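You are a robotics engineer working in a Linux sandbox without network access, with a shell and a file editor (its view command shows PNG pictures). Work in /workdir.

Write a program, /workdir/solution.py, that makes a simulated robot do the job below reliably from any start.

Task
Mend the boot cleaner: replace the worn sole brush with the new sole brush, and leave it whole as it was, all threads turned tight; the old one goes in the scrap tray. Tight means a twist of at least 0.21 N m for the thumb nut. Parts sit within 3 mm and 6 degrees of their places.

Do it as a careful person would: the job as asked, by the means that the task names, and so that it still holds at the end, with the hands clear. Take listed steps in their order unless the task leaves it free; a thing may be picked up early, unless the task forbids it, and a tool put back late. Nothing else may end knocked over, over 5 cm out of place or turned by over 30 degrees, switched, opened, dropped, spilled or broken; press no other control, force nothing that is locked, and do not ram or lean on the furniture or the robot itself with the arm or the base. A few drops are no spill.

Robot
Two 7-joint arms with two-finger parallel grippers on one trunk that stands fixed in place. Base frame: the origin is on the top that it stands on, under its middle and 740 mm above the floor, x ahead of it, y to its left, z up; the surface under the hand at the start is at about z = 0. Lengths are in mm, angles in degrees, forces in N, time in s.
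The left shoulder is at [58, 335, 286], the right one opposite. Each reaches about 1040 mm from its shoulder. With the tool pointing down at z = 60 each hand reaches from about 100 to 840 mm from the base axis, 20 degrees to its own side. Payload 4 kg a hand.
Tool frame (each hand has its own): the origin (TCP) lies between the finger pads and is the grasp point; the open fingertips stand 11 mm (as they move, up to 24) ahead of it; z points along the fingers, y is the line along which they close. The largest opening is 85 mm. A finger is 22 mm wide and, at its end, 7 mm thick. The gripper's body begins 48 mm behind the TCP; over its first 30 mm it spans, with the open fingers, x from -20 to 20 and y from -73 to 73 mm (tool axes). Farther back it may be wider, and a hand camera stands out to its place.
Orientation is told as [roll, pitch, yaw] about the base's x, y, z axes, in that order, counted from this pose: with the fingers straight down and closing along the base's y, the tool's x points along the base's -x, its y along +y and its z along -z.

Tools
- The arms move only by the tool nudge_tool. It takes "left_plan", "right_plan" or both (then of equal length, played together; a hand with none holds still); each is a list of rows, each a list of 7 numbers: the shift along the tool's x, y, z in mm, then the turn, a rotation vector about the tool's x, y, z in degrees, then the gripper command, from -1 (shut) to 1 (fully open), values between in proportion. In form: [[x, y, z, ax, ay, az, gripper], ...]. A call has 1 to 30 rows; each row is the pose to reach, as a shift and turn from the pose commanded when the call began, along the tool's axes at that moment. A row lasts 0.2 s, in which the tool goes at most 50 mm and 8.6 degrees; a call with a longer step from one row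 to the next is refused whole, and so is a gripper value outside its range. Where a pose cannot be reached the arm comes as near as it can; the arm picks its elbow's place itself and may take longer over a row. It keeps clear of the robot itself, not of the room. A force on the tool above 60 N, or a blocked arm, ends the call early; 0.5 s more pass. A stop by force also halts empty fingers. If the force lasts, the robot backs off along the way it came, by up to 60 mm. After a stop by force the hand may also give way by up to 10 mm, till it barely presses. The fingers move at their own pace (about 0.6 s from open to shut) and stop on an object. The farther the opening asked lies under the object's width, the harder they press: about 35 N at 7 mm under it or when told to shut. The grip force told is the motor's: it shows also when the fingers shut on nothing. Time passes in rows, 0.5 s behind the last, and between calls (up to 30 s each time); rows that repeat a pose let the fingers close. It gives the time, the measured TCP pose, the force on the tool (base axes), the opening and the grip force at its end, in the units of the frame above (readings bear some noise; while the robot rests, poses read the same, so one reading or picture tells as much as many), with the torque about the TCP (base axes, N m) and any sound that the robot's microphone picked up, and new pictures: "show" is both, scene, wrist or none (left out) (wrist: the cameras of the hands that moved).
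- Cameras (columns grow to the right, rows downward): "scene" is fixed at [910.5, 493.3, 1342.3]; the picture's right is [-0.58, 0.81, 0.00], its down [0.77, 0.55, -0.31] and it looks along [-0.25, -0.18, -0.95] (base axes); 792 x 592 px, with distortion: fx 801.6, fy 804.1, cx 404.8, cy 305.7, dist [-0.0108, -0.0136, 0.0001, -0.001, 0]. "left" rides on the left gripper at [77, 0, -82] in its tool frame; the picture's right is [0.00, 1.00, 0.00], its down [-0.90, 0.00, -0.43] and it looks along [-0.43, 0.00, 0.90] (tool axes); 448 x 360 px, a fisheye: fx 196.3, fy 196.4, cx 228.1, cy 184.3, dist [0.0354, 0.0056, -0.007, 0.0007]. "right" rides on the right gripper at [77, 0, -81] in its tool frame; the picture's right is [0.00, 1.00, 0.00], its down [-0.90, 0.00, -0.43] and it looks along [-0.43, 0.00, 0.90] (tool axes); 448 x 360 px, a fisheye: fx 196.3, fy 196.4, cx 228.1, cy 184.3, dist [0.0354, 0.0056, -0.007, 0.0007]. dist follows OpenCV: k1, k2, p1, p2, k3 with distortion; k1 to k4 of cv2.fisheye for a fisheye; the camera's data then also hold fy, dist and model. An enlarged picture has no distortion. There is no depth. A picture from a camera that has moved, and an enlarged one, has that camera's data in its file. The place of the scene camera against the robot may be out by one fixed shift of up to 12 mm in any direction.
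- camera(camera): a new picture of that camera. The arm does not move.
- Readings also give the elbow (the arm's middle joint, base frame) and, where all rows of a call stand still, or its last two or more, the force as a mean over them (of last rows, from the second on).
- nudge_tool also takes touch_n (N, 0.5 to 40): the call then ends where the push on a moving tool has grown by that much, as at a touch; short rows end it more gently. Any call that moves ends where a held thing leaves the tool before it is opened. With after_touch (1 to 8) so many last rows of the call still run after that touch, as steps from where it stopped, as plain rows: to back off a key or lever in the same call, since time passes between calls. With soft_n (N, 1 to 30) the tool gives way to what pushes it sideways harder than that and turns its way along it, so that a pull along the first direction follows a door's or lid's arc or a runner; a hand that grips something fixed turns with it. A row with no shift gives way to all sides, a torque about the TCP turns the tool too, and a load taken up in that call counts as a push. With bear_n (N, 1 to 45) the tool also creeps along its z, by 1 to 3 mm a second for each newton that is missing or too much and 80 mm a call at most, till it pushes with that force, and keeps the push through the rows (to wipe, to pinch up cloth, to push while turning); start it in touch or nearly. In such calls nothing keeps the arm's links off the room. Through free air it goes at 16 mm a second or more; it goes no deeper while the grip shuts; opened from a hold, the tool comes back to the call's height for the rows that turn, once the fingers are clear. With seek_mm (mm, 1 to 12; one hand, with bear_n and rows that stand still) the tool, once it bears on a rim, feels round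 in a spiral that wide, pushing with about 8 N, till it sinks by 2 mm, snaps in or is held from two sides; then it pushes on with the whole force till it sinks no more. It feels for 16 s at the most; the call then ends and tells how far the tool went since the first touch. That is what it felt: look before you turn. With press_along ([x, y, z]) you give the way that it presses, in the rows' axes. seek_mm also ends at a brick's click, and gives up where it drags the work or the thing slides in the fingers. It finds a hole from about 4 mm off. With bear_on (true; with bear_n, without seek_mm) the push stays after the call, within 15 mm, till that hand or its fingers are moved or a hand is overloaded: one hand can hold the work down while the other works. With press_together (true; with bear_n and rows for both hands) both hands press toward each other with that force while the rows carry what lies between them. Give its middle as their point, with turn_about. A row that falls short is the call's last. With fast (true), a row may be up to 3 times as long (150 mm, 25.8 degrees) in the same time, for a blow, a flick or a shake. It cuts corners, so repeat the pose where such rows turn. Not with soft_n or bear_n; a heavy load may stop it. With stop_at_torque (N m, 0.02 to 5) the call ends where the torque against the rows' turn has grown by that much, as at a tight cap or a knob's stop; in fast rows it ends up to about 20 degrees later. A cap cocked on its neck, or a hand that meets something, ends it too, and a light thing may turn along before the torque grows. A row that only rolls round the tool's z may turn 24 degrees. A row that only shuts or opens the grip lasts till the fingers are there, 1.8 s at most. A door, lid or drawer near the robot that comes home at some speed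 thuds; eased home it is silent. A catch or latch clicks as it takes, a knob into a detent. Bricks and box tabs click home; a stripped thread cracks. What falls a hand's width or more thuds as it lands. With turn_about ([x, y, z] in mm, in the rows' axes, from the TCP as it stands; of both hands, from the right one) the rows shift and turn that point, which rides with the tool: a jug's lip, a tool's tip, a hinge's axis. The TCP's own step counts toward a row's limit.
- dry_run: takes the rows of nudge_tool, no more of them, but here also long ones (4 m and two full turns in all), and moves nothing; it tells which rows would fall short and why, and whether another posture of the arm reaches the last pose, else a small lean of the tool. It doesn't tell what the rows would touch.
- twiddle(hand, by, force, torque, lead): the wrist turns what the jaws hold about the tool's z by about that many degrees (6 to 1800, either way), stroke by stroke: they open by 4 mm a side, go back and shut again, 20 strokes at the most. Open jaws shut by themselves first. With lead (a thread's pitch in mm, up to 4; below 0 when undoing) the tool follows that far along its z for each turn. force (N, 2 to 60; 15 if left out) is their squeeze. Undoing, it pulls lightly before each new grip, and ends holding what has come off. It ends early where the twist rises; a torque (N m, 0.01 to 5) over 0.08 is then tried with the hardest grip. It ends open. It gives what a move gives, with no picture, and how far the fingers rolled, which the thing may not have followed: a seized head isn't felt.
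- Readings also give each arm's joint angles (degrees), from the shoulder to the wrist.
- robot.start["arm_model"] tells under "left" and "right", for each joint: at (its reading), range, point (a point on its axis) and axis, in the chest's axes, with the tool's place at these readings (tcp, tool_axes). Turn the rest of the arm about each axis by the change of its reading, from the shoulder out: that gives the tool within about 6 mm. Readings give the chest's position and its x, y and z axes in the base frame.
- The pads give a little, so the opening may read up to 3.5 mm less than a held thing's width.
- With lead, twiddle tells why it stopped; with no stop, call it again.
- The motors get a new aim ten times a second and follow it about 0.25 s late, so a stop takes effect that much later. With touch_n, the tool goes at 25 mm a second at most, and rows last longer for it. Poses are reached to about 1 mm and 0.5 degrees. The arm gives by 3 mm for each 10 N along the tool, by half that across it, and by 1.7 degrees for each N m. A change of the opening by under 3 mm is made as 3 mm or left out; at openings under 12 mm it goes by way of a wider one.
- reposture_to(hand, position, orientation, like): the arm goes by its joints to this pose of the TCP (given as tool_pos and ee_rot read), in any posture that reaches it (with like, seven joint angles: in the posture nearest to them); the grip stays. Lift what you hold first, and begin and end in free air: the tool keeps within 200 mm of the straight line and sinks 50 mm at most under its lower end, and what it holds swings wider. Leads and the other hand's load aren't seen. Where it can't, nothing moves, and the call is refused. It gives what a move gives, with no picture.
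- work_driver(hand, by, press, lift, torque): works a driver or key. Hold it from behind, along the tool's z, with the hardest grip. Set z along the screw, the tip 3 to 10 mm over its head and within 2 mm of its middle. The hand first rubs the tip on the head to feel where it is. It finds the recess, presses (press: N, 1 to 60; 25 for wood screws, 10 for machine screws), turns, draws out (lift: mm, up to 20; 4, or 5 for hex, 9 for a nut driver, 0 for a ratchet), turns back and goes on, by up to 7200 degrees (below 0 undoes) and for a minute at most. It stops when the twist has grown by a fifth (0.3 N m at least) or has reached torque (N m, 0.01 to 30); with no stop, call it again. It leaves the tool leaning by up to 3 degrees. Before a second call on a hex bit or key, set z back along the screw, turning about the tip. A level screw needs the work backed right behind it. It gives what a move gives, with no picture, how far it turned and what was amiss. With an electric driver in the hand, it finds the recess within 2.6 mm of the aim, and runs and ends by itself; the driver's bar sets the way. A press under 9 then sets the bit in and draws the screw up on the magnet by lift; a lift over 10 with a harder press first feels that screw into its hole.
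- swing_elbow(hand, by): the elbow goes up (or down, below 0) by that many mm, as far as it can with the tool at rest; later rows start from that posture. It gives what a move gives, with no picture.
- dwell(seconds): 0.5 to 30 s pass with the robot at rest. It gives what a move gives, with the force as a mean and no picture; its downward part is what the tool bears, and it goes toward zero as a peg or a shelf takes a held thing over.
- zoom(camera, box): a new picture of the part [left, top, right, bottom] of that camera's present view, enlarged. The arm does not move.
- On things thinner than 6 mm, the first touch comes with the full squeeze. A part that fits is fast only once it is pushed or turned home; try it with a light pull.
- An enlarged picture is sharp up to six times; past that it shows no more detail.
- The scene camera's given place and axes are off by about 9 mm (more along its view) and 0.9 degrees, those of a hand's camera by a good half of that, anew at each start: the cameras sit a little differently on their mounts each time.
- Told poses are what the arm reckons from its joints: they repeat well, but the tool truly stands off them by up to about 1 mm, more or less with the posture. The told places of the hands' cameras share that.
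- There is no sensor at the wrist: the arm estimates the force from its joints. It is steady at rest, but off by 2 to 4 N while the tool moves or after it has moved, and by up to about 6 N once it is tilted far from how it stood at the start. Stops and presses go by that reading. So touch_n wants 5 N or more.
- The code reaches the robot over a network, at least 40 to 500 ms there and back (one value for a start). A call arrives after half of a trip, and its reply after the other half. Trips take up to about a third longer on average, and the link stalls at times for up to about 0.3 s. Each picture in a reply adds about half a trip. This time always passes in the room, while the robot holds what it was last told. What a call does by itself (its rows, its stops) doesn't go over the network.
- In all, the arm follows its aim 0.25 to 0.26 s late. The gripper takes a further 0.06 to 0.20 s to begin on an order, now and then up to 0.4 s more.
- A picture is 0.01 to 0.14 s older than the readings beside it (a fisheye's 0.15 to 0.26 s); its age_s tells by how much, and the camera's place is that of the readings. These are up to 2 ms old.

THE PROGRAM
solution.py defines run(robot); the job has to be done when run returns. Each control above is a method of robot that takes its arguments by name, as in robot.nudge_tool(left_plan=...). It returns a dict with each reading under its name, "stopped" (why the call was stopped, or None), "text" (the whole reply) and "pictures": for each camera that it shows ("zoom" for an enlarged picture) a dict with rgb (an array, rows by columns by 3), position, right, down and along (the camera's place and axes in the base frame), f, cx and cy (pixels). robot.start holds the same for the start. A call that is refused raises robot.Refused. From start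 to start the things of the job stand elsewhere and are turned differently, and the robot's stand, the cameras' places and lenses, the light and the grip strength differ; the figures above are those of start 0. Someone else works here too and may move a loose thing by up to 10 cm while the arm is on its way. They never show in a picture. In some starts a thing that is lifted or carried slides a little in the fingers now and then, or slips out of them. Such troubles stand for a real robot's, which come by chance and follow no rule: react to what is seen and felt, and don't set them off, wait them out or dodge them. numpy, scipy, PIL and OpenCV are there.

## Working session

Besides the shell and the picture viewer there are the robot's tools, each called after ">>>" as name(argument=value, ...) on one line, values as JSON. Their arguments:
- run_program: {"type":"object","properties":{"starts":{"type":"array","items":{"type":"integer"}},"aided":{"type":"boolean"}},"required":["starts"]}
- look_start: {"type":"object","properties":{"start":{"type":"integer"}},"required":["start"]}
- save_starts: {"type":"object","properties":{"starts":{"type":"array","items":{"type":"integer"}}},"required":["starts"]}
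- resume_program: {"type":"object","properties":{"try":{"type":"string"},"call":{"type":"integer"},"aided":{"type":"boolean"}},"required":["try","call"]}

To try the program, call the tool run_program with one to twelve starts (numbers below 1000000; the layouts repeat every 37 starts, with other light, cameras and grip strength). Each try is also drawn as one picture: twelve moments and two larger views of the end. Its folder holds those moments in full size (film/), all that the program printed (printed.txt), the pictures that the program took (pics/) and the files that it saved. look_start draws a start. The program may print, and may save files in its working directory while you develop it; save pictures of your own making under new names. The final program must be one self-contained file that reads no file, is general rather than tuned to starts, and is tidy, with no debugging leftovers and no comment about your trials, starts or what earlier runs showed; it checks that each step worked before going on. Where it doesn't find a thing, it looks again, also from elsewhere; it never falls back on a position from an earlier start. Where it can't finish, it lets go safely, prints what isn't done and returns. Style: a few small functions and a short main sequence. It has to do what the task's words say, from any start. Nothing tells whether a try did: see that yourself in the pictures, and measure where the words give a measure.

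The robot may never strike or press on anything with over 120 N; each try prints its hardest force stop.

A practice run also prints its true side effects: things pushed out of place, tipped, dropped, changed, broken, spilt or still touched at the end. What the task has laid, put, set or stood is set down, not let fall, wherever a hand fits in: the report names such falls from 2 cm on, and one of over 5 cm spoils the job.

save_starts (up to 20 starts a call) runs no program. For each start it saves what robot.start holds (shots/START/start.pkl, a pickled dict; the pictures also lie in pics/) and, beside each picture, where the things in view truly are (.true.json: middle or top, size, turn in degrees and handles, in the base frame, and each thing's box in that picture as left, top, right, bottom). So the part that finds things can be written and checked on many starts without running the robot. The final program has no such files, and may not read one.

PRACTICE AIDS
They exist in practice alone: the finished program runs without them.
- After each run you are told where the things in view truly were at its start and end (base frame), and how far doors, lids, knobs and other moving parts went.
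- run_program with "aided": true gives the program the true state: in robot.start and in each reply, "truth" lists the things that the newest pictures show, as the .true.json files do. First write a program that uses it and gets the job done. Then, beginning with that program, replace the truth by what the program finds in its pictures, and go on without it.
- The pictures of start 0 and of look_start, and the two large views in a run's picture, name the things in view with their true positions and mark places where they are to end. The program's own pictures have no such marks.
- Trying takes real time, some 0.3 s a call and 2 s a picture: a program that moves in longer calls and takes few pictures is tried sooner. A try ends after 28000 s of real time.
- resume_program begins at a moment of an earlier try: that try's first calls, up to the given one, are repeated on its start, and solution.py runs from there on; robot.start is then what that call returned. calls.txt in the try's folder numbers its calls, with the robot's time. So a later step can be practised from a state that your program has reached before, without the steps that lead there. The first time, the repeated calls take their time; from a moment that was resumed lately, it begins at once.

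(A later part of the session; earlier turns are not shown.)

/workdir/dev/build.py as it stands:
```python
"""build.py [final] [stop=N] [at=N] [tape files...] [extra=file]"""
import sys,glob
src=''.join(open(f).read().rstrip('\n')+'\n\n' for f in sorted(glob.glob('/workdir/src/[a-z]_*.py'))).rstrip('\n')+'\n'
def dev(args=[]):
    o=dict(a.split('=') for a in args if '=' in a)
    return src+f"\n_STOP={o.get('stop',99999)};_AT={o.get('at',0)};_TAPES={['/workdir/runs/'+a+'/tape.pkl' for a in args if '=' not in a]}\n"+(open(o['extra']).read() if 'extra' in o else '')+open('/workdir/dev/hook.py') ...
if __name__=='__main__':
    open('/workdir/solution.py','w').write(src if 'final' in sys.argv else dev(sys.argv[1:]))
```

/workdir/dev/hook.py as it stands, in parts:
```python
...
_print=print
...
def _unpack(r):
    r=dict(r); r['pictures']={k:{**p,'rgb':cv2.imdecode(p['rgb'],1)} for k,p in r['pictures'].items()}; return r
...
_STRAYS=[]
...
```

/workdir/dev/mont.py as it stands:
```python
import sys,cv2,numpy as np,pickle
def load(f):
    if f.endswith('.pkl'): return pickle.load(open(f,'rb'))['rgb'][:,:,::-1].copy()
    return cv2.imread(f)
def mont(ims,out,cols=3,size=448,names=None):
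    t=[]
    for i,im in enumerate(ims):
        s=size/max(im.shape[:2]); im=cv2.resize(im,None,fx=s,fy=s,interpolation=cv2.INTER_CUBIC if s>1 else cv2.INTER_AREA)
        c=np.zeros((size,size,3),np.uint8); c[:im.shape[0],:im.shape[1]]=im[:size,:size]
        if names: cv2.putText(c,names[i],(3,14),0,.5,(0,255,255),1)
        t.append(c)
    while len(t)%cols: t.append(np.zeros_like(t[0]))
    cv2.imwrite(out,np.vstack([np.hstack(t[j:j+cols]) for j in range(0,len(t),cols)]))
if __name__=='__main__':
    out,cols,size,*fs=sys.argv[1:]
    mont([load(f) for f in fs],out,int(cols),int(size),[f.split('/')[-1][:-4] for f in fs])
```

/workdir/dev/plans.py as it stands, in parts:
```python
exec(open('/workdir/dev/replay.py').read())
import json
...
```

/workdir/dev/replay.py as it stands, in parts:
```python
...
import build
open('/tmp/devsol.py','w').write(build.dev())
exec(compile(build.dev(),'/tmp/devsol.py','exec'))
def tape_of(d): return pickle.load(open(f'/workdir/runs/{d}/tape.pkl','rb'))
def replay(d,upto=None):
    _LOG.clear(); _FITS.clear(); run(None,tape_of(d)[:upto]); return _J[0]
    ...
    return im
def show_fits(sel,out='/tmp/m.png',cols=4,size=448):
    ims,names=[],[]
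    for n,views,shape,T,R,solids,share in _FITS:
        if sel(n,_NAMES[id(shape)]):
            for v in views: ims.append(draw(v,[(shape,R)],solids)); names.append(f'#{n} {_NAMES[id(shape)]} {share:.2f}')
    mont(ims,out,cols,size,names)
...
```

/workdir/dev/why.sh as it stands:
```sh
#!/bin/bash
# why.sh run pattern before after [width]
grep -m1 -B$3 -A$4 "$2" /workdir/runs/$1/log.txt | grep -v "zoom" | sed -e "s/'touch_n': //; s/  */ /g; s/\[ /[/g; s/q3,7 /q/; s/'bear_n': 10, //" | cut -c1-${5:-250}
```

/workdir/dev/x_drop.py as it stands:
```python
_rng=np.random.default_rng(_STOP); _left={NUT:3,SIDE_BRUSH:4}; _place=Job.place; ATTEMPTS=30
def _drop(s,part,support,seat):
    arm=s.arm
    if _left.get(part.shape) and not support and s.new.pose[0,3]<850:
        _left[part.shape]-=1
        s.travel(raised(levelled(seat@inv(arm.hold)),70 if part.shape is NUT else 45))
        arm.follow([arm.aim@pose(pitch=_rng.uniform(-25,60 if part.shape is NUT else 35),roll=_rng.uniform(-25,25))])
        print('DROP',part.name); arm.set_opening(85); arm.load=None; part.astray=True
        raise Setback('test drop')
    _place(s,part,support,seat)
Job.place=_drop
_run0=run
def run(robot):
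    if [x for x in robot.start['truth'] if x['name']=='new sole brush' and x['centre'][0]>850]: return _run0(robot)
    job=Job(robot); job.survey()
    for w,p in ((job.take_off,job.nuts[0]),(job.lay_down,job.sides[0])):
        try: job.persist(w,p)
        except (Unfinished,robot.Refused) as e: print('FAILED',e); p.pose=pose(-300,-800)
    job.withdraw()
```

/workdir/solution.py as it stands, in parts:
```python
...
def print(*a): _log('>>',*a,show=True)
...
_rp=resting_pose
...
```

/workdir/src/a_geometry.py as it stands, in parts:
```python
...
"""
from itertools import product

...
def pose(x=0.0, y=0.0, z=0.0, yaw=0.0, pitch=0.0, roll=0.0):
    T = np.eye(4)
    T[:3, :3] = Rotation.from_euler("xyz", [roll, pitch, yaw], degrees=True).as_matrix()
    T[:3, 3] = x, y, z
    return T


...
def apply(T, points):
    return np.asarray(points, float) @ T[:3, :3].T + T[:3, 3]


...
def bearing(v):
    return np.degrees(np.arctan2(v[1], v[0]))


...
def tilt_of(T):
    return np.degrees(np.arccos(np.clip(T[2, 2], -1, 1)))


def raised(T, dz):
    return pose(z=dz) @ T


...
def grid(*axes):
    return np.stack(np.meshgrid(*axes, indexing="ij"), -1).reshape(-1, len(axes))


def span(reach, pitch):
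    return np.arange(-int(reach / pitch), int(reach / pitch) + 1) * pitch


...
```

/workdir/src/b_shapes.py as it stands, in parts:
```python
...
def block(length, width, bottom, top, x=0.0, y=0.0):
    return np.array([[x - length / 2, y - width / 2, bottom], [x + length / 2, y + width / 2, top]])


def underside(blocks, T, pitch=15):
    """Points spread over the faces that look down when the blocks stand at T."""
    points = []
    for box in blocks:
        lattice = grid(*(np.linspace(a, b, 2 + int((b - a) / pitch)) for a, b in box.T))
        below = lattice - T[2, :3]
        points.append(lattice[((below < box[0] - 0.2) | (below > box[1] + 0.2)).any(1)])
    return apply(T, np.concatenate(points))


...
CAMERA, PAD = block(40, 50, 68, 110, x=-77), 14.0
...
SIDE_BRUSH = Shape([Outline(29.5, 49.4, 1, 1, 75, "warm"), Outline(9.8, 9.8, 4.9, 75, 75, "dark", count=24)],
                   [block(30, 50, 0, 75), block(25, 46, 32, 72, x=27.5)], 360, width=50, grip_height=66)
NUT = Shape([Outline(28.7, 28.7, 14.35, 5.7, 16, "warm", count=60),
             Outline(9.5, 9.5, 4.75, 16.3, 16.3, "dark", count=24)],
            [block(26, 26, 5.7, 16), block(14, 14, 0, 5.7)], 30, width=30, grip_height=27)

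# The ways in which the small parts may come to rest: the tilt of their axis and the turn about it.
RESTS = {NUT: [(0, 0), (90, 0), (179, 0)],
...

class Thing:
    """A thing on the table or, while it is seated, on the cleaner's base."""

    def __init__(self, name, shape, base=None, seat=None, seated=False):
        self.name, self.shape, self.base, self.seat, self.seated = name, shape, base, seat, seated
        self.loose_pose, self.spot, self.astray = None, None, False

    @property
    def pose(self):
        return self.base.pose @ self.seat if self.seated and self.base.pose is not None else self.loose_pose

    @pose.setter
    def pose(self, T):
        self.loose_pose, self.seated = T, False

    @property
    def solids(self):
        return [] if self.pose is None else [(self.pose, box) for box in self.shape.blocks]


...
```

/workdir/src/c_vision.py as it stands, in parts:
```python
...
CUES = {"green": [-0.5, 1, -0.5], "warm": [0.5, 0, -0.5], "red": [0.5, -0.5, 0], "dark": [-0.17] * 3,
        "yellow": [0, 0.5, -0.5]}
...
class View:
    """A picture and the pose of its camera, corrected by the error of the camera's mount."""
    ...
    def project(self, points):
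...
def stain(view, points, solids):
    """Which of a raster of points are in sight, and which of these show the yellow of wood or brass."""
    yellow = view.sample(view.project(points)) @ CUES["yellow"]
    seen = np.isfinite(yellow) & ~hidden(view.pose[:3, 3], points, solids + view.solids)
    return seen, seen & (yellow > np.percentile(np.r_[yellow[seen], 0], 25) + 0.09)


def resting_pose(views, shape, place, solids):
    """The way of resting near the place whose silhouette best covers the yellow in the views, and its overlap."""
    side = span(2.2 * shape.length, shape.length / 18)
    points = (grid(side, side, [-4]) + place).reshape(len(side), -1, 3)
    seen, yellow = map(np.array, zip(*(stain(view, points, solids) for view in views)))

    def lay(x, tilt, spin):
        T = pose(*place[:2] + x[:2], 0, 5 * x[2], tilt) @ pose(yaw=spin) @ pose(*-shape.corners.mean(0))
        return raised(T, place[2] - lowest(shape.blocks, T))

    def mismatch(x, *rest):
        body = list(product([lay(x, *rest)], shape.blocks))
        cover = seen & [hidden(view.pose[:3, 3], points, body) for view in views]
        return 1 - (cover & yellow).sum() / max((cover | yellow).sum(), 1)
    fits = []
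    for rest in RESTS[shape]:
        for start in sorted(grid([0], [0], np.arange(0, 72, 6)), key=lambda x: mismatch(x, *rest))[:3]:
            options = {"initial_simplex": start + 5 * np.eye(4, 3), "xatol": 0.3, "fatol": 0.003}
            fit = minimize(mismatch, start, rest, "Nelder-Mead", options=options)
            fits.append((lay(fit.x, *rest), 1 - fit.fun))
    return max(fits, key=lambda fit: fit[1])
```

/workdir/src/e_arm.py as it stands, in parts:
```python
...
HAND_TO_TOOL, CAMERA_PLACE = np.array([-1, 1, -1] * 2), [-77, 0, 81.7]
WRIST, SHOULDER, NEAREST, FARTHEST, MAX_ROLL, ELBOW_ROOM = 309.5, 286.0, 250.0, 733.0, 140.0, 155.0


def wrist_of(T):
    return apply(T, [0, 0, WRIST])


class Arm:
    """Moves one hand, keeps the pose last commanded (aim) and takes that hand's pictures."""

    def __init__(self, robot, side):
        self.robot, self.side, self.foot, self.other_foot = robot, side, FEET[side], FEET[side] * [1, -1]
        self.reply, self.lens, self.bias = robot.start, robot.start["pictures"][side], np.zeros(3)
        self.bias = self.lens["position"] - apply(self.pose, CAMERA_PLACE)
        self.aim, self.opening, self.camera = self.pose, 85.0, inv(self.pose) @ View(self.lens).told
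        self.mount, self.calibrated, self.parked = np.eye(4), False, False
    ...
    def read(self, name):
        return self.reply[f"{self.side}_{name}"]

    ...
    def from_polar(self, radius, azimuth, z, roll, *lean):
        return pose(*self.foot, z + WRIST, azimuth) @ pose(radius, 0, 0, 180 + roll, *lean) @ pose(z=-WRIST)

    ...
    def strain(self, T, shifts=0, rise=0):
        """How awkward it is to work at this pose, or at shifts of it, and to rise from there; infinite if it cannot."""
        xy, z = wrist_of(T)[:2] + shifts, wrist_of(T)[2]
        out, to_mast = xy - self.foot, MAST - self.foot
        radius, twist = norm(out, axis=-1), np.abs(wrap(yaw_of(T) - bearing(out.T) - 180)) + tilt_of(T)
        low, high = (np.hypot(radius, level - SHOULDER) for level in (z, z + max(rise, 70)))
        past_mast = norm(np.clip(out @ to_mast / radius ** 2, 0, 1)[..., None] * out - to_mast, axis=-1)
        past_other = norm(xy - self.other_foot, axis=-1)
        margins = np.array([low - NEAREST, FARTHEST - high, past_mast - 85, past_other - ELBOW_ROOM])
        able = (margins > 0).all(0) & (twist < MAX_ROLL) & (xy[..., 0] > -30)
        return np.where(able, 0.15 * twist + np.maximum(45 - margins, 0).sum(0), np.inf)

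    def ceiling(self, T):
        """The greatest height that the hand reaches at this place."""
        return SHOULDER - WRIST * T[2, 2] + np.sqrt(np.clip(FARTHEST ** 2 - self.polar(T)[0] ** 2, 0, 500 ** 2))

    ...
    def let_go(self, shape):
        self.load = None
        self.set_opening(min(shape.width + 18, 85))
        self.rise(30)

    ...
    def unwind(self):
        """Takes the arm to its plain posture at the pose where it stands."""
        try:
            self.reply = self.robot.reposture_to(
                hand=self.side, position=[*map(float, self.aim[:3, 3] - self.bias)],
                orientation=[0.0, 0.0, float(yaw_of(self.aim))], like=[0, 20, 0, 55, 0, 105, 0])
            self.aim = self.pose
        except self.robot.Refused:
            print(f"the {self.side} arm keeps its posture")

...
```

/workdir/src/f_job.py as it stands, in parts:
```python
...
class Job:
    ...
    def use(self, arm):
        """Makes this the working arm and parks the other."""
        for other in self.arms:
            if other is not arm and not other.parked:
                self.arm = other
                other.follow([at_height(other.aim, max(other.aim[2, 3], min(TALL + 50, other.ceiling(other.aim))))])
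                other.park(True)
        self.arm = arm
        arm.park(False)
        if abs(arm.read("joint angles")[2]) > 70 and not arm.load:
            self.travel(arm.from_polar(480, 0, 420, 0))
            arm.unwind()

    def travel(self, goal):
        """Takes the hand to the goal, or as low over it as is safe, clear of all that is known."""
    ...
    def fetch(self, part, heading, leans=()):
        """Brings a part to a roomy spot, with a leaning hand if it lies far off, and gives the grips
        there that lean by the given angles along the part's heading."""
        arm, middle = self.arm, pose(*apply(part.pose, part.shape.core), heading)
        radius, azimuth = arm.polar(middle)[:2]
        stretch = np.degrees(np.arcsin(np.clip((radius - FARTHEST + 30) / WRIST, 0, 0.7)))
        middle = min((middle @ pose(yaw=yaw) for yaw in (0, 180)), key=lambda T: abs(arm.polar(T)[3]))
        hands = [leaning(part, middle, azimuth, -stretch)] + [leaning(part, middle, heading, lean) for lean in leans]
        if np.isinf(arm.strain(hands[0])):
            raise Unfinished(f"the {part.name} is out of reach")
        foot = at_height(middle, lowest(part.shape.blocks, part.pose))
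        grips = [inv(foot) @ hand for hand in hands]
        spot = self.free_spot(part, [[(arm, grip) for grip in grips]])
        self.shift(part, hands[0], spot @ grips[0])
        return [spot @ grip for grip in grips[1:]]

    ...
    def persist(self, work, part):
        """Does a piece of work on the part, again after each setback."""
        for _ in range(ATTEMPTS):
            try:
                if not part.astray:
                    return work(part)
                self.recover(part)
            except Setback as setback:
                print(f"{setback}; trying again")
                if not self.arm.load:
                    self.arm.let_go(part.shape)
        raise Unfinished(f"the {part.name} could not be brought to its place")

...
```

>>> run_program(starts=[16,9,14], aided=true)

```text
start 16: the program ran to its end; ended at 2121 s after 746 calls; force stops 0; side effects: none; picture: runs/023_start16/film.png
truly, at the start (base frame, mm): boot cleaner base middle [546.0, 73.0, 62.0], turned -163.0 degrees; keeper frame middle [546.0, 73.0, 42.0], turned -163.0 degrees; new sole brush middle [279.0, 309.0, 20.0], turned 131.0 degrees; side brush middle [630.0, 99.0, 71.0], turned -163.0 degrees; side brush middle [461.0, 48.0, 71.0], turned 17.0 degrees; thumb nut middle [641.0, 102.0, 117.0], turned -163.0 degrees; thumb nut middle [450.0, 44.0, 117.0], turned -163.0 degrees; worn sole brush middle [546.0, 73.0, 34.0], turned -163.0 degrees; scrap top [600.0, 283.0, 4.0], turned -3.0 degrees; scrap tray middle [600.0, 283.0, 15.0], turned -3.0 degrees; leaflet middle [581.0, -262.0, 133.0], turned 179.0 degrees
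truly, at the end (base frame, mm): boot cleaner base middle [546.0, 73.0, 62.0], turned -163.0 degrees; keeper frame middle [546.0, 73.0, 42.0], turned -163.0 degrees; new sole brush middle [279.0, 309.0, 20.0], turned 131.0 degrees; side brush middle [506.0, -37.0, 30.0], turned -97.0 degrees; side brush middle [461.0, 48.0, 71.0], turned 17.0 degrees; thumb nut middle [467.0, -93.0, 8.0], turned -137.0 degrees; thumb nut middle [450.0, 44.0, 117.0], turned -163.0 degrees; worn sole brush middle [546.0, 73.0, 34.0], turned -163.0 degrees; scrap top [600.0, 283.0, 4.0], turned -3.0 degrees; leaflet middle [581.0, -262.0, 133.0], turned 179.0 degrees; scrap tray middle [600.0, 283.0, 15.0], turned -3.0 degrees
on their way to the side brush; trying again
    rest [506.6 -28.3  25. ] tilt 90 yaw 111 xz 0.0 overlap 0.79 | true [([506.0, -37.0, 30.0], 81, -97.0)]
>> the fingers met something on their way to the side brush; trying again
    rest [506.3 -28.3  25. ] tilt 90 yaw 111 xz 0.0 overlap 0.79 | true [([506.0, -37.0, 30.0], 81, -97.0)]
>> the fingers met something on their way to the side brush; trying again
    rest [506.7 -28.4  25. ] tilt 90 yaw 110 xz 0.0 overlap 0.79 | true [([506.0, -37.0, 30.0], 81, -97.0)]
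>> the fingers met something on their way to the side brush; trying again
    rest [506.5 -28.8  25. ] tilt 90 yaw 110 xz 0.0 overlap 0.79 | true [([506.0, -37.0, 30.0], 81, -97.0)]
>> the fingers met something on their way to the side brush; trying again
    rest [507.  -29.2  25. ] tilt 90 yaw 108 xz 0.0 overlap 0.79 | true [([506.0, -37.0, 30.0], 81, -97.0)]
>> the fingers met something on their way to the side brush; trying again
    rest [506.7 -28.4  25. ] tilt 90 yaw 109 xz 0.0 overlap 0.79 | true [([506.0, -37.0, 30.0], 81, -97.0)]
>> the fingers met something on their way to the side brush; trying again
    rest [506.5 -28.6  25. ] tilt 90 yaw 110 xz 0.0 overlap 0.79 | true [([506.0, -37.0, 30.0], 81, -97.0)]
>> the fingers met something on their way to the side brush; trying again
    rest [506.3 -28.5  25. ] tilt 90 yaw 111 xz 0.0 overlap 0.79 | true [([506.0, -37.0, 30.0], 81, -97.0)]
>> the fingers met something on their way to the side brush; trying again
    rest [506.7 -27.8  25. ] tilt 90 yaw 110 xz 0.0 overlap 0.79 | true [([506.0, -37.0, 30.0], 81, -97.0)]
>> the fingers met something on their way to the side brush; trying again
    rest [506.5 -28.8  25. ] tilt 90 yaw 110 xz 0.0 overlap 0.79 | true [([506.0, -37.0, 30.0], 81, -97.0)]
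>> the fingers met something on their way to the side brush; trying again
    rest [506.5 -28.9  25. ] tilt 90 yaw 111 xz 0.0 overlap 0.79 | true [([506.0, -37.0, 30.0], 81, -97.0)]
>> the fingers met something on their way to the side brush; trying again
    rest [506.4 -28.7  25. ] tilt 90 yaw 110 xz 0.0 overlap 0.79 | true [([506.0, -37.0, 30.0], 81, -97.0)]
>> the fingers met something on their way to the side brush; trying again
    rest [506.6 -28.4  25. ] tilt 90 yaw 111 xz 0.0 overlap 0.79 | true [([506.0, -37.0, 30.0], 81, -97.0)]
>> the fingers met something on their way to the side brush; trying again
>> FAILED the side brush could not be brought to its place
calls 746 time 2121.3 cpu 192

start 9: the program ran to its end; ended at 365 s after 136 calls; force stops 0; side effects: bs side1 is still touched; picture: runs/023_start9/film.png
truly, at the start (base frame, mm): boot cleaner base middle [210.0, 40.0, 62.0], turned 22.0 degrees; keeper frame middle [210.0, 40.0, 42.0], turned 22.0 degrees; new sole brush middle [326.0, 284.0, 20.0], turned -134.0 degrees; side brush middle [128.0, 7.0, 71.0], turned 22.0 degrees; side brush middle [292.0, 73.0, 71.0], turned -158.0 degrees; thumb nut middle [118.0, 2.0, 117.0], turned 22.0 degrees; thumb nut middle [303.0, 77.0, 117.0], turned 22.0 degrees; worn sole brush middle [210.0, 40.0, 34.0], turned 22.0 degrees; scrap top [375.0, -280.0, 4.0], turned 90.0 degrees; scrap tray middle [375.0, -280.0, 15.0], turned 90.0 degrees
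truly, at the end (base frame, mm): boot cleaner base middle [210.0, 40.0, 62.0], turned 22.0 degrees; keeper frame middle [210.0, 40.0, 42.0], turned 22.0 degrees; new sole brush middle [326.0, 284.0, 20.0], turned -134.0 degrees; side brush middle [128.0, 7.0, 71.0], turned 22.0 degrees; side brush middle [262.0, 116.0, 176.0], turned -155.0 degrees; thumb nut middle [118.0, 2.0, 117.0], turned 22.0 degrees; thumb nut middle [406.0, -12.0, 15.0], turned 165.0 degrees; worn sole brush middle [210.0, 40.0, 34.0], turned 22.0 degrees; scrap top [375.0, -280.0, 4.0], turned 90.0 degrees
solution.py", line 1258, in f
    _log(f'{name}',fmt(self,*a,**k) if fmt else ''); return old(self,*a,**k)
                                                            ~~~^^^^^^^^^^^^^
  File "solution.py", line 1199, in _drop
    _place(s,part,support,seat)
    ~~~~~~^^^^^^^^^^^^^^^^^^^^^
  File "solution.py", line 979, in place
    self.travel(raised(levelled(goal @ inv(arm.hold)), rise if support else 30))
    ~~~~~~~~~~~^^^^^^^^^^^^^^^^^^^^^^^^^^^^^^^^^^^^^^^^^^^^^^^^^^^^^^^^^^^^^^^^^
  File "solution.py", line 716, in travel
    arm.follow(path[:1] + path + path[-1:] + [end] * 3, pace=30 if arm.load else 45)
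    ~~~~~~~~~~^^^^^^^^^^^^^^^^^^^^^^^^^^^^^^^^^^^^^^^^^^^^^^^^^^^^^^^^^^^^^^^^^^^^^^
  File "solution.py", line 590, in follow
    return any(self.play([(step_between(self.aim, T), self.opening) for T in rows[i:i + 21]], **options)
               for i in range(1, len(rows), 21))
  File "solution.py", line 590, in <genexpr>
    return any(self.play([(step_between(self.aim, T), self.opening) for T in rows[i:i + 21]], **options)
               ~~~~~~~~~^^^^^^^^^^^^^^^^^^^^^^^^^^^^^^^^^^^^^^^^^^^^^^^^^^^^^^^^^^^^^^^^^^^^^^^^^^^^^^^^
  File "solution.py", line 580, in play
    raise Setback(f"the {self.side} arm did not get where it was sent")
<run_path>.Setback: the right arm did not get where it was sent

During handling of the above exception, another exception occurred:

Traceback (most recent call last):
  File "solution.py", line 1298, in run
    try: _run(r)
         ~~~~^^^
  File "solution.py", line 1208, in run
    job.withdraw()
    ~~~~~~~~~~~~^^
  File "solution.py", line 1106, in withdraw
    arm.feel(at_height(arm.aim, 0))
    ~~~~~~~~^^^^^^^^^^^^^^^^^^^^^^^
  File "solution.py", line 595, in feel
    return self.follow([T], pace, touch_n=force)
           ~~~~~~~~~~~^^^^^^^^^^^^^^^^^^^^^^^^^^
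  File "solution.py", line 590, in follow
    return any(self.play([(step_between(self.aim, T), self.opening) for T in rows[i:i + 21]], **options)
  File "solution.py", line 590, in <genexpr>
    return any(self.play([(step_between(self.aim, T), self.opening) for T in rows[i:i + 21]], **options)
               ~~~~~~~~~^^^^^^^^^^^^^^^^^^^^^^^^^^^^^^^^^^^^^^^^^^^^^^^^^^^^^^^^^^^^^^^^^^^^^^^^^^^^^^^^
  File "solution.py", line 580, in play
    raise Setback(f"the {self.side} arm did not get where it was sent")
<run_path>.Setback: the right arm did not get where it was sent

calls 135 time 364.5 cpu 21

start 14: the program ran to its end; ended at 529 s after 184 calls; force stops 0; side effects: none; picture: runs/023_start14/film.png
truly, at the start (base frame, mm): boot cleaner base middle [542.0, -106.0, 62.0], turned -19.0 degrees; keeper frame middle [542.0, -106.0, 42.0], turned -19.0 degrees; new sole brush middle [913.0, -217.0, 20.0], turned 88.0 degrees; side brush middle [459.0, -78.0, 71.0], turned -19.0 degrees; side brush middle [626.0, -135.0, 71.0], turned 161.0 degrees; thumb nut middle [448.0, -74.0, 117.0], turned -19.0 degrees; thumb nut middle [637.0, -138.0, 117.0], turned -19.0 degrees; worn sole brush middle [542.0, -106.0, 34.0], turned -19.0 degrees; scrap top [399.0, -296.0, 4.0], turned -1.0 degrees; leaflet middle [429.0, 191.0, 133.0], turned -7.0 degrees; scrap tray middle [399.0, -296.0, 15.0], turned -1.0 degrees
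truly, at the end (base frame, mm): boot cleaner base middle [542.0, -106.0, 62.0], turned -19.0 degrees; keeper frame middle [315.0, -70.0, 12.0], turned 90.0 degrees; new sole brush middle [920.0, -216.0, 20.0], turned 86.0 degrees; side brush middle [670.0, 12.0, 38.0], turned 75.0 degrees; side brush middle [706.0, -260.0, 38.0], turned -150.0 degrees; thumb nut middle [219.0, 10.0, 8.0], turned 6.0 degrees; thumb nut middle [575.0, -264.0, 8.0], turned -15.0 degrees; worn sole brush middle [399.0, -297.0, 24.0], turned -2.0 degrees; scrap top [399.0, -296.0, 4.0], turned -1.0 degrees
>> the right arm did not get where it was sent; trying again
>> Stopped: the right arm did not get where it was sent. Not done: put in the new sole brush, put in the keeper frame, put in the side brush, put in the side brush, put on the thumb nut, put on the thumb nut.
calls 184 time 529.1 cpu 18
```

```bash
cd /workdir; sed -i 's/ATTEMPTS=30/ATTEMPTS=16/' dev/x_drop.py; for r in 023_start16 023_start9; do grep -E "^>>|rest " runs/$r/log.txt | cut -c1-150 | head -26; echo; done; dev/why.sh 023_start14 "did not get" 12 3 330
```

```text
>> DROP thumb nut
>> test drop; trying again
    rest [542.7 -91.8   8.2] tilt 179 yaw 65 xz -0.0 overlap 0.84 | true [([476.0, -92.0, 82.0], 34, -137.0)]
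    rest [185.6 117.7  13. ] tilt 90 yaw 135 xz -1.0 overlap 0.70 | true [([186.0, 122.0, 15.0], 90, -16.0)]
    rest [184.7 131.3   8.2] tilt 179 yaw -92 xz -0.0 overlap 0.84 | true [([185.0, 132.0, 13.0], 179, 0.0)]
    rest [176.7 141.4  13. ] tilt 90 yaw 56 xz -1.0 overlap 0.81 | true [([177.0, 142.0, 15.0], 90, -15.0)]
    rest [185.3 132.1   8. ] tilt 0 yaw -3 xz 0.0 overlap 0.85 | true [([185.0, 133.0, 8.0], 0, -60.0)]
>> DROP thumb nut
>> test drop; trying again
    rest [ 458.8 -128.9    8. ] tilt 0 yaw -13 xz 0.0 overlap 0.77 | true [([458.0, -128.0, 8.0], 0, -151.0)]
>> DROP thumb nut
>> test drop; trying again
    rest [ 523.6 -122.1    8.2] tilt 179 yaw 87 xz -0.0 overlap 0.83 | true [([523.0, -121.0, 8.0], 180, -36.0)]
    rest [172.  122.5  13. ] tilt 90 yaw 56 xz -1.0 overlap 0.71 | true [([172.0, 126.0, 15.0], 90, -15.0)]
    rest [185.4 132.7   8.2] tilt 179 yaw 174 xz -0.0 overlap 0.84 | true [([185.0, 133.0, 12.0], 179, -90.0)]
    rest [177.5 141.9  13. ] tilt 90 yaw 76 xz -1.0 overlap 0.81 | true [([177.0, 142.0, 15.0], 90, -13.0)]
    rest [185.9 132.7   8. ] tilt 0 yaw 77 xz 0.0 overlap 0.85 | true [([185.0, 133.0, 8.0], 0, -60.0)]
>> DROP side brush
>> test drop; trying again
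    rest [557.3 -15.   39.9] tilt 56 yaw 104 xz -0.8 overlap 0.75 | true [([553.0, -18.0, 34.0], 74, -164.0)]
    rest [201.4 -61.8  25. ] tilt 90 yaw 45 xz 0.0 overlap 0.82 | true [([189.0, -65.0, 25.0], 90, -162.0)]
>> the fingers met something on their way to the side brush; trying again
    rest [207.1 -57.4  25. ] tilt 90 yaw 49 xz 0.0 overlap 0.81 | true [([197.0, -61.0, 25.0], 90, -161.0)]
>> the fingers missed the side brush; trying again
    rest [209.4 -53.7  25. ] tilt 90 yaw 48 xz 0.0 overlap 0.81 | true [([198.0, -58.0, 25.0], 90, -162.0)]
>> the fingers met something on their way to the side brush; trying again

>> DROP thumb nut
>> test drop; trying again
    rest [417.4 241.6   8.2] tilt 179 yaw 115 xz -0.0 overlap 0.74 | true [([386.0, 183.0, 81.0], 34, 26.0)]
>> the right arm did not get where it was sent; trying again
>> FAILED the right arm did not get where it was sent
>> the right arm keeps its posture
>> the right arm did not get where it was sent; trying again
>> the right arm did not get where it was sent; trying again
>> the right arm did not get where it was sent; trying again
>> the right arm did not get where it was sent; trying again
>> the right arm did not get where it was sent; trying again
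>> the right arm did not get where it was sent; trying again
>> the right arm did not get where it was sent; trying again
>> the right arm did not get where it was sent; trying again
>> the right arm did not get where it was sent; trying again
>> the right arm did not get where it was sent; trying again
>> the right arm did not get where it was sent; trying again
>> the right arm did not get where it was sent; trying again
>> the right arm did not get where it was sent; trying again
>> the right arm did not get where it was sent; trying again
>> the right arm did not get where it was sent; trying again
>> the right arm did not get where it was sent; trying again
>> the right arm did not get where it was sent; trying again
>> the right arm did not get where it was sent; trying again
>> the right arm did not get where it was sent; trying again
>> the right arm did not get where it was sent; trying again

 fit#176 TRAY [398. -296.9 0. -1.7 0. 0. ] share 1.00
move new sole brush base
locate new sole brush
 #177 r 16 t507.0 p[770.5 -240.2 100.6] r[0.1 0.4 -172.8] F[0. 1. 2.1] Tz0.37 o68.4/0.1 q2,0 
 fit#178 NEW_BRUSH [913.9 -218.7 0. 87.3 0. 0. ] share 0.94
fetch new sole brush
shift new sole brush
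 #179 r 18 t512.4 p[907.8 -220.5 89.4] r[30.5 5.1 -91.4] F[-2.1 1.1 3.2] Tz-0.03 o74.5/0.1 q-9,76 
 #180 r 2 {6.0} t515.0 p[907.7 -220. 39.1] r[30.5 5. -91.4] F[-0.8 1.9 4.2] Tz-0.09 o74.5/0.1 q-9,75 
 #181 r 1 t516.9 p[910.6 -220.1 50.6] r[31.2 5.1 -91.4] F[1.9 2.9 9.8] Tz0.0 o43.5/20.5 q-9,75 
>> the right arm did not get where it was sent; trying again
 #182 r 1 t518.6 p[910.4 -220.2 50.6] r[31.2 5.1 -91.3] F[1.6 3.1 1.2] Tz-0.1 o67.9/0.0 q-9,75 
 #183 r 1 {15} t520.5 p[908.4 -220.7 70.2] r[30.7 4.9 -91.4] F[0.5 1.3 0.2] Tz-0.02 o67.9/0.0 q-9,75 
>> Stopped: the right arm did not get where it was sent. Not done: put in the new sole brush, put in the keeper frame, put in the side brush, put in the side brush, put on the thumb nut, put on the thumb nut.
```

```bash
cd /workdir; cat > dev/strays.py <<'E'
exec(open('/workdir/dev/replay.py').read().replace('build.dev()',"build.dev(['extra=/workdir/dev/x_drop.py'])"))
def load(d,upto=None):
    class R: start=_unpack(tape_of(d)[0][2])
    _STRAYS.clear(); replay(d,upto); return list(_STRAYS)
def show(items,cols=6,size=260):
    ims,names=[],[]
    for i,(views,shape,place,solids,T,o) in items:
        for v in views:
            im=v.lens['rgb'][:,:,::-1].copy(); y=v.colours@np.float32(CUES['yellow']); m=np.uint8(y>np.percentile(y,25)+0.09)
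            cv2.drawContours(im,cv2.findContours(m,cv2.RETR_LIST,cv2.CHAIN_APPROX_NONE)[0],-1,(255,255,0),1)
            for b in shape.blocks: cv2.polylines(im,[cv2.convexHull(np.int32(v.project(apply(T,grid(*b.T)))))],True,(255,0,255),2)
            ims.append(im); names.append(f'{i} t{tilt_of(T):.0f} {o:.2f}')
    mont(ims,'/tmp/m.png',cols,size,names)
E
cat > /tmp/t1.py <<'E'
exec(open('/workdir/dev/strays.py').read())
S=load('023_start16',420); _print(len(S))
for s in S:
    for v in s[0]: v.__class__=type('V',(View,),{})
show([(i,S[i]) for i in (0,1,3,5,11,12,13,14)])
E
python3 /tmp/t1.py 2>&1 | tail -2; dev/why.sh 023_start9 "did not get" 7 3 330
```

```text
15
 #86 r 1 {15} t275.9 p[412.1 3.8 55.8] r[0.2 -45.2 -104.9] F[-0.3 0.6 -1. ] Tz0.07 o47.9/0.0 q49,-139 
recover thumb nut
track_down thumb nut
 #87 r 17 t280.2 p[409.6 -6.8 339.4] r[0. 0. -137.1] F[2.6 0.4 0.8] Tz0.0 o47.9/0.0 q66,-155 
 #88 r swing_elbow {'by': 200} t282.3 p[409.8 -6.7 339.7] r[0. 0. -137.1] F[1.1 0.3 1.1] Tz-0.03 o47.9/0.0 q34,-168 ['right hand out of reach, approached as far as the arm can: row 1']
 #89 camera {'camera': 'right'}
 #90 r 21 t286.1 p[416. -32.4 231.7] r[0.1 0. 164. ] F[0. 0.8 2. ] Tz-0.09 o47.9/0.0 q119,-176 ['right hand out of reach, approached as far as the arm can: row 11 (row 11: joint 6, 7 at its end (1 is at the shoulder); short by 13.0 mm and 8.0 degrees)']
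>> the right arm did not get where it was sent; trying again
 #91 r 1 t287.2 p[416.1 -32.6 232.1] r[0.1 -0.1 164. ] F[-0.2 0.8 2. ] Tz-0.09 o47.9/0.1 q119,-176 
 #92 r 1 {15} t288.4 p[415.5 -33.7 243.3] r[-0.4 -0.2 164.5] F[0.5 1.3 -1.7] Tz-0.18 o47.9/0.1 q119,-175 ['right hand out of reach, approached as far as the arm can: row 1 (row 1: joint 6, 7 at its end (1 is at the shoulder); short by 19.0 mm and 0.0 degrees)']
>> FAILED the right arm did not get where it was sent
```

View /tmp/m.png

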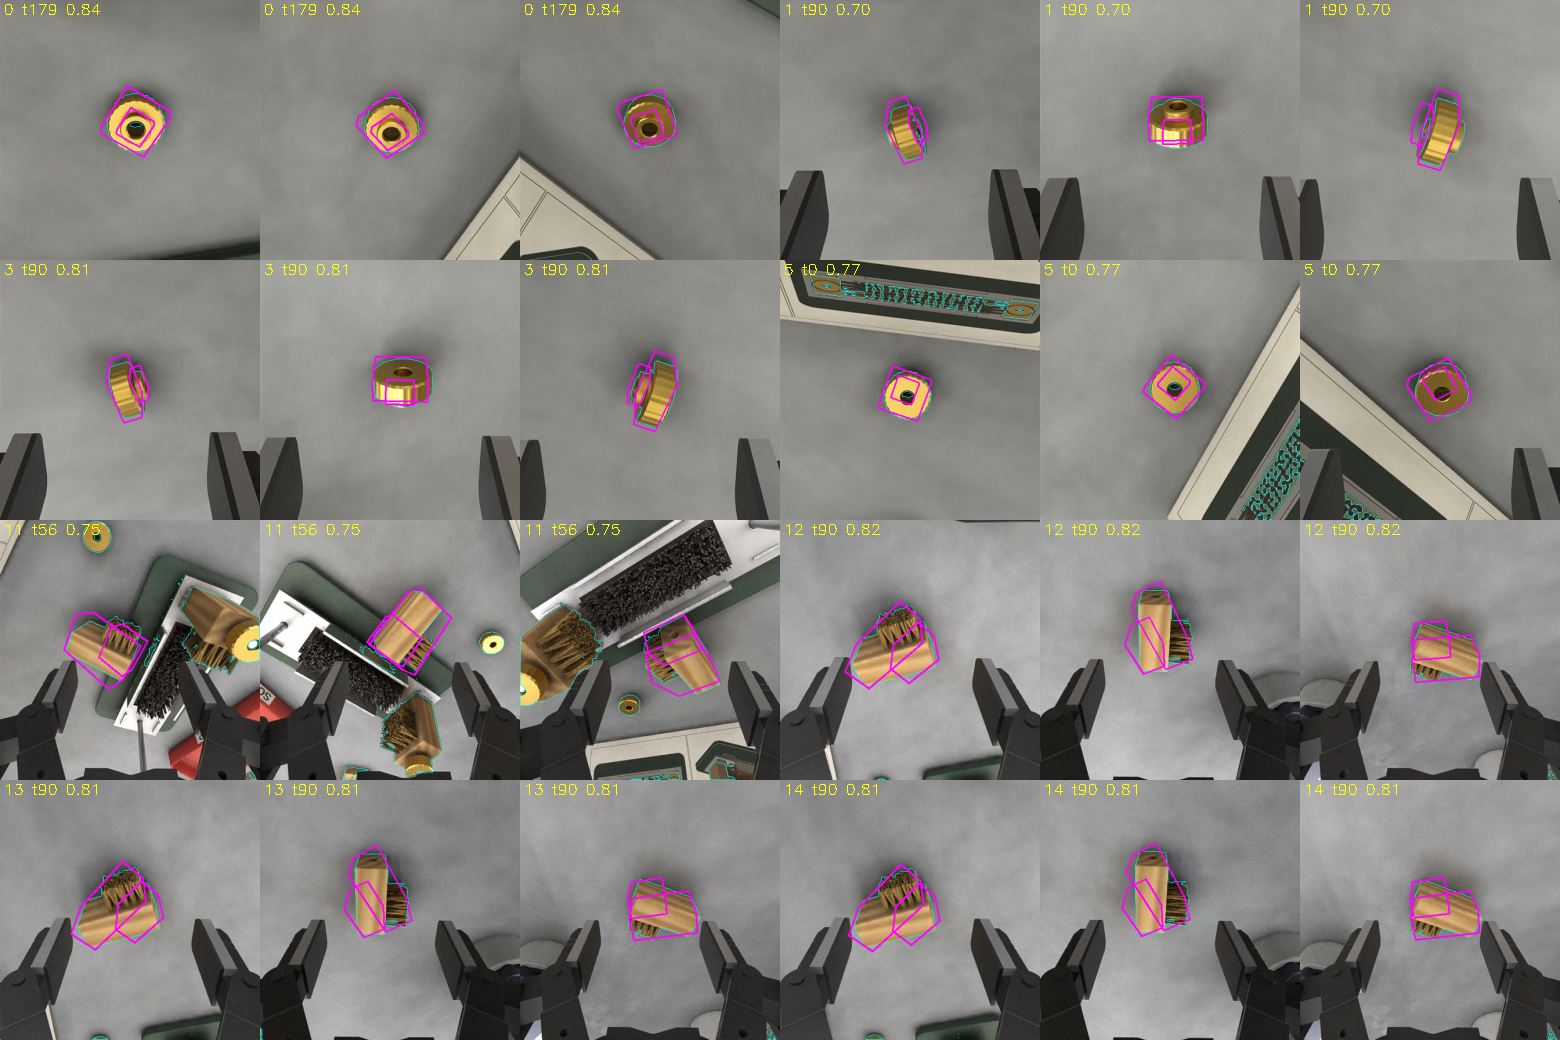

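```bash
cd /workdir; cat > dev/ed.py <<'E'
def sub(f,a,b):
    s=open('/workdir/src/'+f).read(); assert s.count(a)==1,(f,a,s.count(a)); open('/workdir/src/'+f,'w').write(s.replace(a,b))
def swap(f,start,end,new):
    s=open('/workdir/src/'+f).read(); assert s.count(start)==1,(f,start); i=s.index(start); j=s.index(end,i) if end else len(s)
    open('/workdir/src/'+f,'w').write(s[:i]+new+s[j:])
E
python3 - <<'E'
exec(open('/workdir/dev/ed.py').read())
sub('a_geometry.py','from itertools import product','from contextlib import suppress\nfrom itertools import product')
sub('b_shapes.py','def underside','''def disc(radius, bottom, top):
    return np.concatenate([apply(pose(yaw=yaw), grid([radius], [0], [bottom, top])) for yaw in range(0, 360, 20)])


def underside''')
swap('b_shapes.py','# The ways in which','class Thing','''# The small parts' convex pieces, and the ways in which they may come to rest: their axis' tilt and the turn about it.
PIECES = {NUT: [disc(14.7, 5.7, 16), disc(7, 0, 5.7)],
          SIDE_BRUSH: [grid(*block(30, 50, 0, 75).T), grid(*block(24, 42, 37, 72, x=27).T)]}
RESTS = {NUT: [(0, 0), (90, 0), (179, 0)],
         SIDE_BRUSH: [(0, 0), (56, 0), (90, 0), (90, 90), (90, 180), (90, 270), (179, 180)]}


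''')
swap('c_vision.py','def resting_pose',None,'''def resting_pose(views, shape, place, solids):
    """The way of resting near the place whose silhouette best covers the yellow in the views, and its overlap."""
    grain = shape.length / 36
    side = span(2.4 * shape.length, grain)
    points = (grid(side, side, [0]) + place).reshape(len(side), -1, 3)
    seen, yellow = map(np.array, zip(*(stain(view, points, solids) for view in views)))

    def lay(x, tilt, spin):
        T = pose(*place[:2] + x[:2], 0, 2 * x[2], tilt) @ pose(yaw=spin) @ pose(*-shape.corners.mean(0))
        return raised(T, place[2] - apply(T, np.concatenate(PIECES[shape]))[:, 2].min())

    def mismatch(x, *rest):
        T, cover = lay(x, *rest), np.zeros(seen.shape, np.uint8)
        for (view, layer), piece in product(zip(views, cover), PIECES[shape]):
            eye, rays = view.pose[:3, 3] - place, apply(T, piece) - view.pose[:3, 3]
            cells = ((eye - rays * eye[2] / rays[:, 2:])[:, 1::-1] - side[0]) / grain
            cv2.fillConvexPoly(layer, cv2.convexHull(np.int32(16 * cells).copy()), 1, shift=4)
        return 1 - np.count_nonzero(cover & yellow) / max(np.count_nonzero(cover & seen | yellow), 1)
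    fits = []
    for rest, start in product(RESTS[shape], grid([0], [0], range(0, 180, 20))):
        options = {"initial_simplex": start + 10 * np.eye(4, 3), "xatol": 0.5, "fatol": 0.005}
        fit = minimize(mismatch, start, rest, "Nelder-Mead", options=options)
        fits.append((lay(fit.x, *rest), 1 - fit.fun))
    return max(fits, key=lambda fit: fit[1])
''')
sub('e_arm.py','''WRIST, SHOULDER, NEAREST, FARTHEST, MAX_ROLL, ELBOW_ROOM = 309.5, 286.0, 250.0, 733.0, 140.0, 155.0
''','''SHOULDER, UPPER_ARM, FOREARM, WRIST = 286.0, 420.8, 314.4, 309.5
NEAREST, FARTHEST, MAX_ROLL, ELBOW_ROOM = 250.0, 733.0, 140.0, 155.0
''')
sub('e_arm.py','class Arm:','''def wrist_angles(T, out):
    """How far the wrist is bent inward and rolled for the hand pose T, with the elbow up and the wrist at out
    from the foot."""
    radius, height = norm(out, axis=-1, keepdims=True), wrist_of(T)[2] - SHOULDER
    reach = np.clip(np.hypot(radius, height), NEAREST, FARTHEST)
    slope = np.arctan2(height, radius) - np.arccos((FOREARM ** 2 + reach ** 2 - UPPER_ARM ** 2) / (2 * FOREARM * reach))
    forearm = np.concatenate([out / radius * np.cos(slope), np.sin(slope)], -1) @ T[:3, :3]
    bend = np.degrees(slope[..., 0] + np.arctan2(T[2, 2], -out / radius @ T[:2, 2]))
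    return bend, np.abs(bearing(-forearm.T))


class Arm:''')
swap('e_arm.py','        radius, twist = norm','    def ceiling','''        radius, (bend, roll) = norm(out, axis=-1), wrist_angles(T, out)
        low, high = (np.hypot(radius, level - SHOULDER) for level in (z, z + max(rise, 70)))
        past_mast = norm(np.clip(out @ to_mast / radius ** 2, 0, 1)[..., None] * out - to_mast, axis=-1)
        past_other = norm(xy - self.other_foot, axis=-1)
        margins = np.array([low - NEAREST, FARTHEST - high, past_mast - 85, past_other - ELBOW_ROOM])
        able = (margins > 0).all(0) & (roll < MAX_ROLL) & (xy[..., 0] > -30) & (0.4 * tilt_of(T) < bend) & (bend < 110)
        return np.where(able, 0.15 * roll + np.maximum(45 - margins, 0).sum(0), np.inf)

''')
sub('e_arm.py','''        except self.robot.Refused:
            print(f"the {self.side} arm keeps its posture")''','''        except self.robot.Refused as reason:
            print(f"the {self.side} arm keeps its posture: {reason}")''')
f='f_job.py'
sub(f,'''        if abs(arm.read("joint angles")[2]) > 70 and not arm.load:
            self.travel(arm.from_polar(480, 0, 420, 0))
''','''        if np.abs(arm.read("joint angles")[2:5:2]).max() > 80 and not arm.load:
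            with suppress(Setback):
                self.travel(arm.from_polar(480, 0, 420, 0))
''')
sub(f,'''                if not self.arm.load:
                    self.arm.let_go(part.shape)
''','''                with suppress(Setback):
                    if not self.arm.load:
                        self.arm.let_go(part.shape)
''')
sub(f,'(radius - FARTHEST + 30) / WRIST','(radius - FARTHEST + 12) / (WRIST + PAD)')
E
sed -i 's/for b in shape.blocks: cv2.polylines(im,\[cv2.convexHull(np.int32(v.project(apply(T,grid(\*b.T)))))\]/for b in PIECES[shape]: cv2.polylines(im,[cv2.convexHull(np.int32(v.project(apply(T,b))))]/' dev/strays.py
cat > /tmp/t1.py <<'E'
import subprocess,pickle
# views of the recorded run, made with the source it ran
src=open('/workdir/runs/023_start16/solution.py').read(); G={'__name__':'x'}; exec(src,G)
t=pickle.load(open('/workdir/runs/023_start16/tape.pkl','rb')); G['run'](None,t[:520])
out=[([(v.lens,v.pose,v.solids) for v in vs],'NUT' if sh is G['NUT'] else 'SIDE_BRUSH',p,so) for vs,sh,p,so,T,o in G['_STRAYS']]
pickle.dump(out,open('/tmp/strays16.pkl','wb')); print(len(out))
E
python3 /tmp/t1.py | tail -1
cat > /tmp/t2.py <<'E'
exec(open('/workdir/dev/strays.py').read())
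S=[]
for vs,sh,p,so in pickle.load(open('/tmp/strays16.pkl','rb')):
    V=[]
    for l,P,s in vs: v=View(l); v.pose,v.solids=P,s; V.append(v)
    t0=time.time(); T,o=_rp(V,globals()[sh],p,so); S.append((V,globals()[sh],p,so,T,o))
    _print(len(S)-1,apply(T,globals()[sh].corners.mean(0)),round(tilt_of(T)),'top',round(bearing(T[:2,2])),round(o,2),round(time.time()-t0,1))
show([(i,S[i]) for i in (1,3,7,11,12,len(S)-1)])
E
python3 /tmp/t2.py
```

```text
21
0 [543.1 -91.9   8.3] 179 top 95 0.92 0.4
1 [187.1 121.6  14.7] 90 top -106 0.85 0.4
2 [185.3 131.    8.3] 179 top -157 0.92 0.4
3 [177.2 140.9  14.7] 90 top 73 0.89 0.4
4 [185.6 132.3   8. ] 0 top 0 0.92 0.4
5 [ 458.7 -128.3    8. ] 0 top 0 0.75 0.4
6 [ 523.5 -122.     8.3] 179 top -114 0.9 0.4
7 [173.1 125.9  14.7] 90 top -105 0.85 0.4
8 [185.1 133.    8.3] 179 top -61 0.92 0.4
9 [177.4 141.3  14.7] 90 top 75 0.89 0.4
10 [185.7 132.6   8. ] 0 top 0 0.92 0.4
11 [553.7 -20.9  39. ] 90 top 107 0.77 0.7
12 [189.5 -66.5  25. ] 90 top 110 0.9 0.7
13 [196.7 -62.4  25. ] 90 top 110 0.9 0.7
14 [197.2 -59.5  25. ] 90 top 109 0.9 0.7
15 [201.  -56.8  25. ] 90 top 109 0.9 0.7
16 [202.9 -53.7  25. ] 90 top 110 0.91 0.7
17 [205.6 -51.2  25. ] 90 top 110 0.9 0.7
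18 [257.6 -99.9  37.5] 0 top 0 0.89 0.7
19 [514.2 -33.6  25. ] 90 top 177 0.81 0.7
20 [506.3 -41.8  25. ] 90 top 173 0.81 0.7
```

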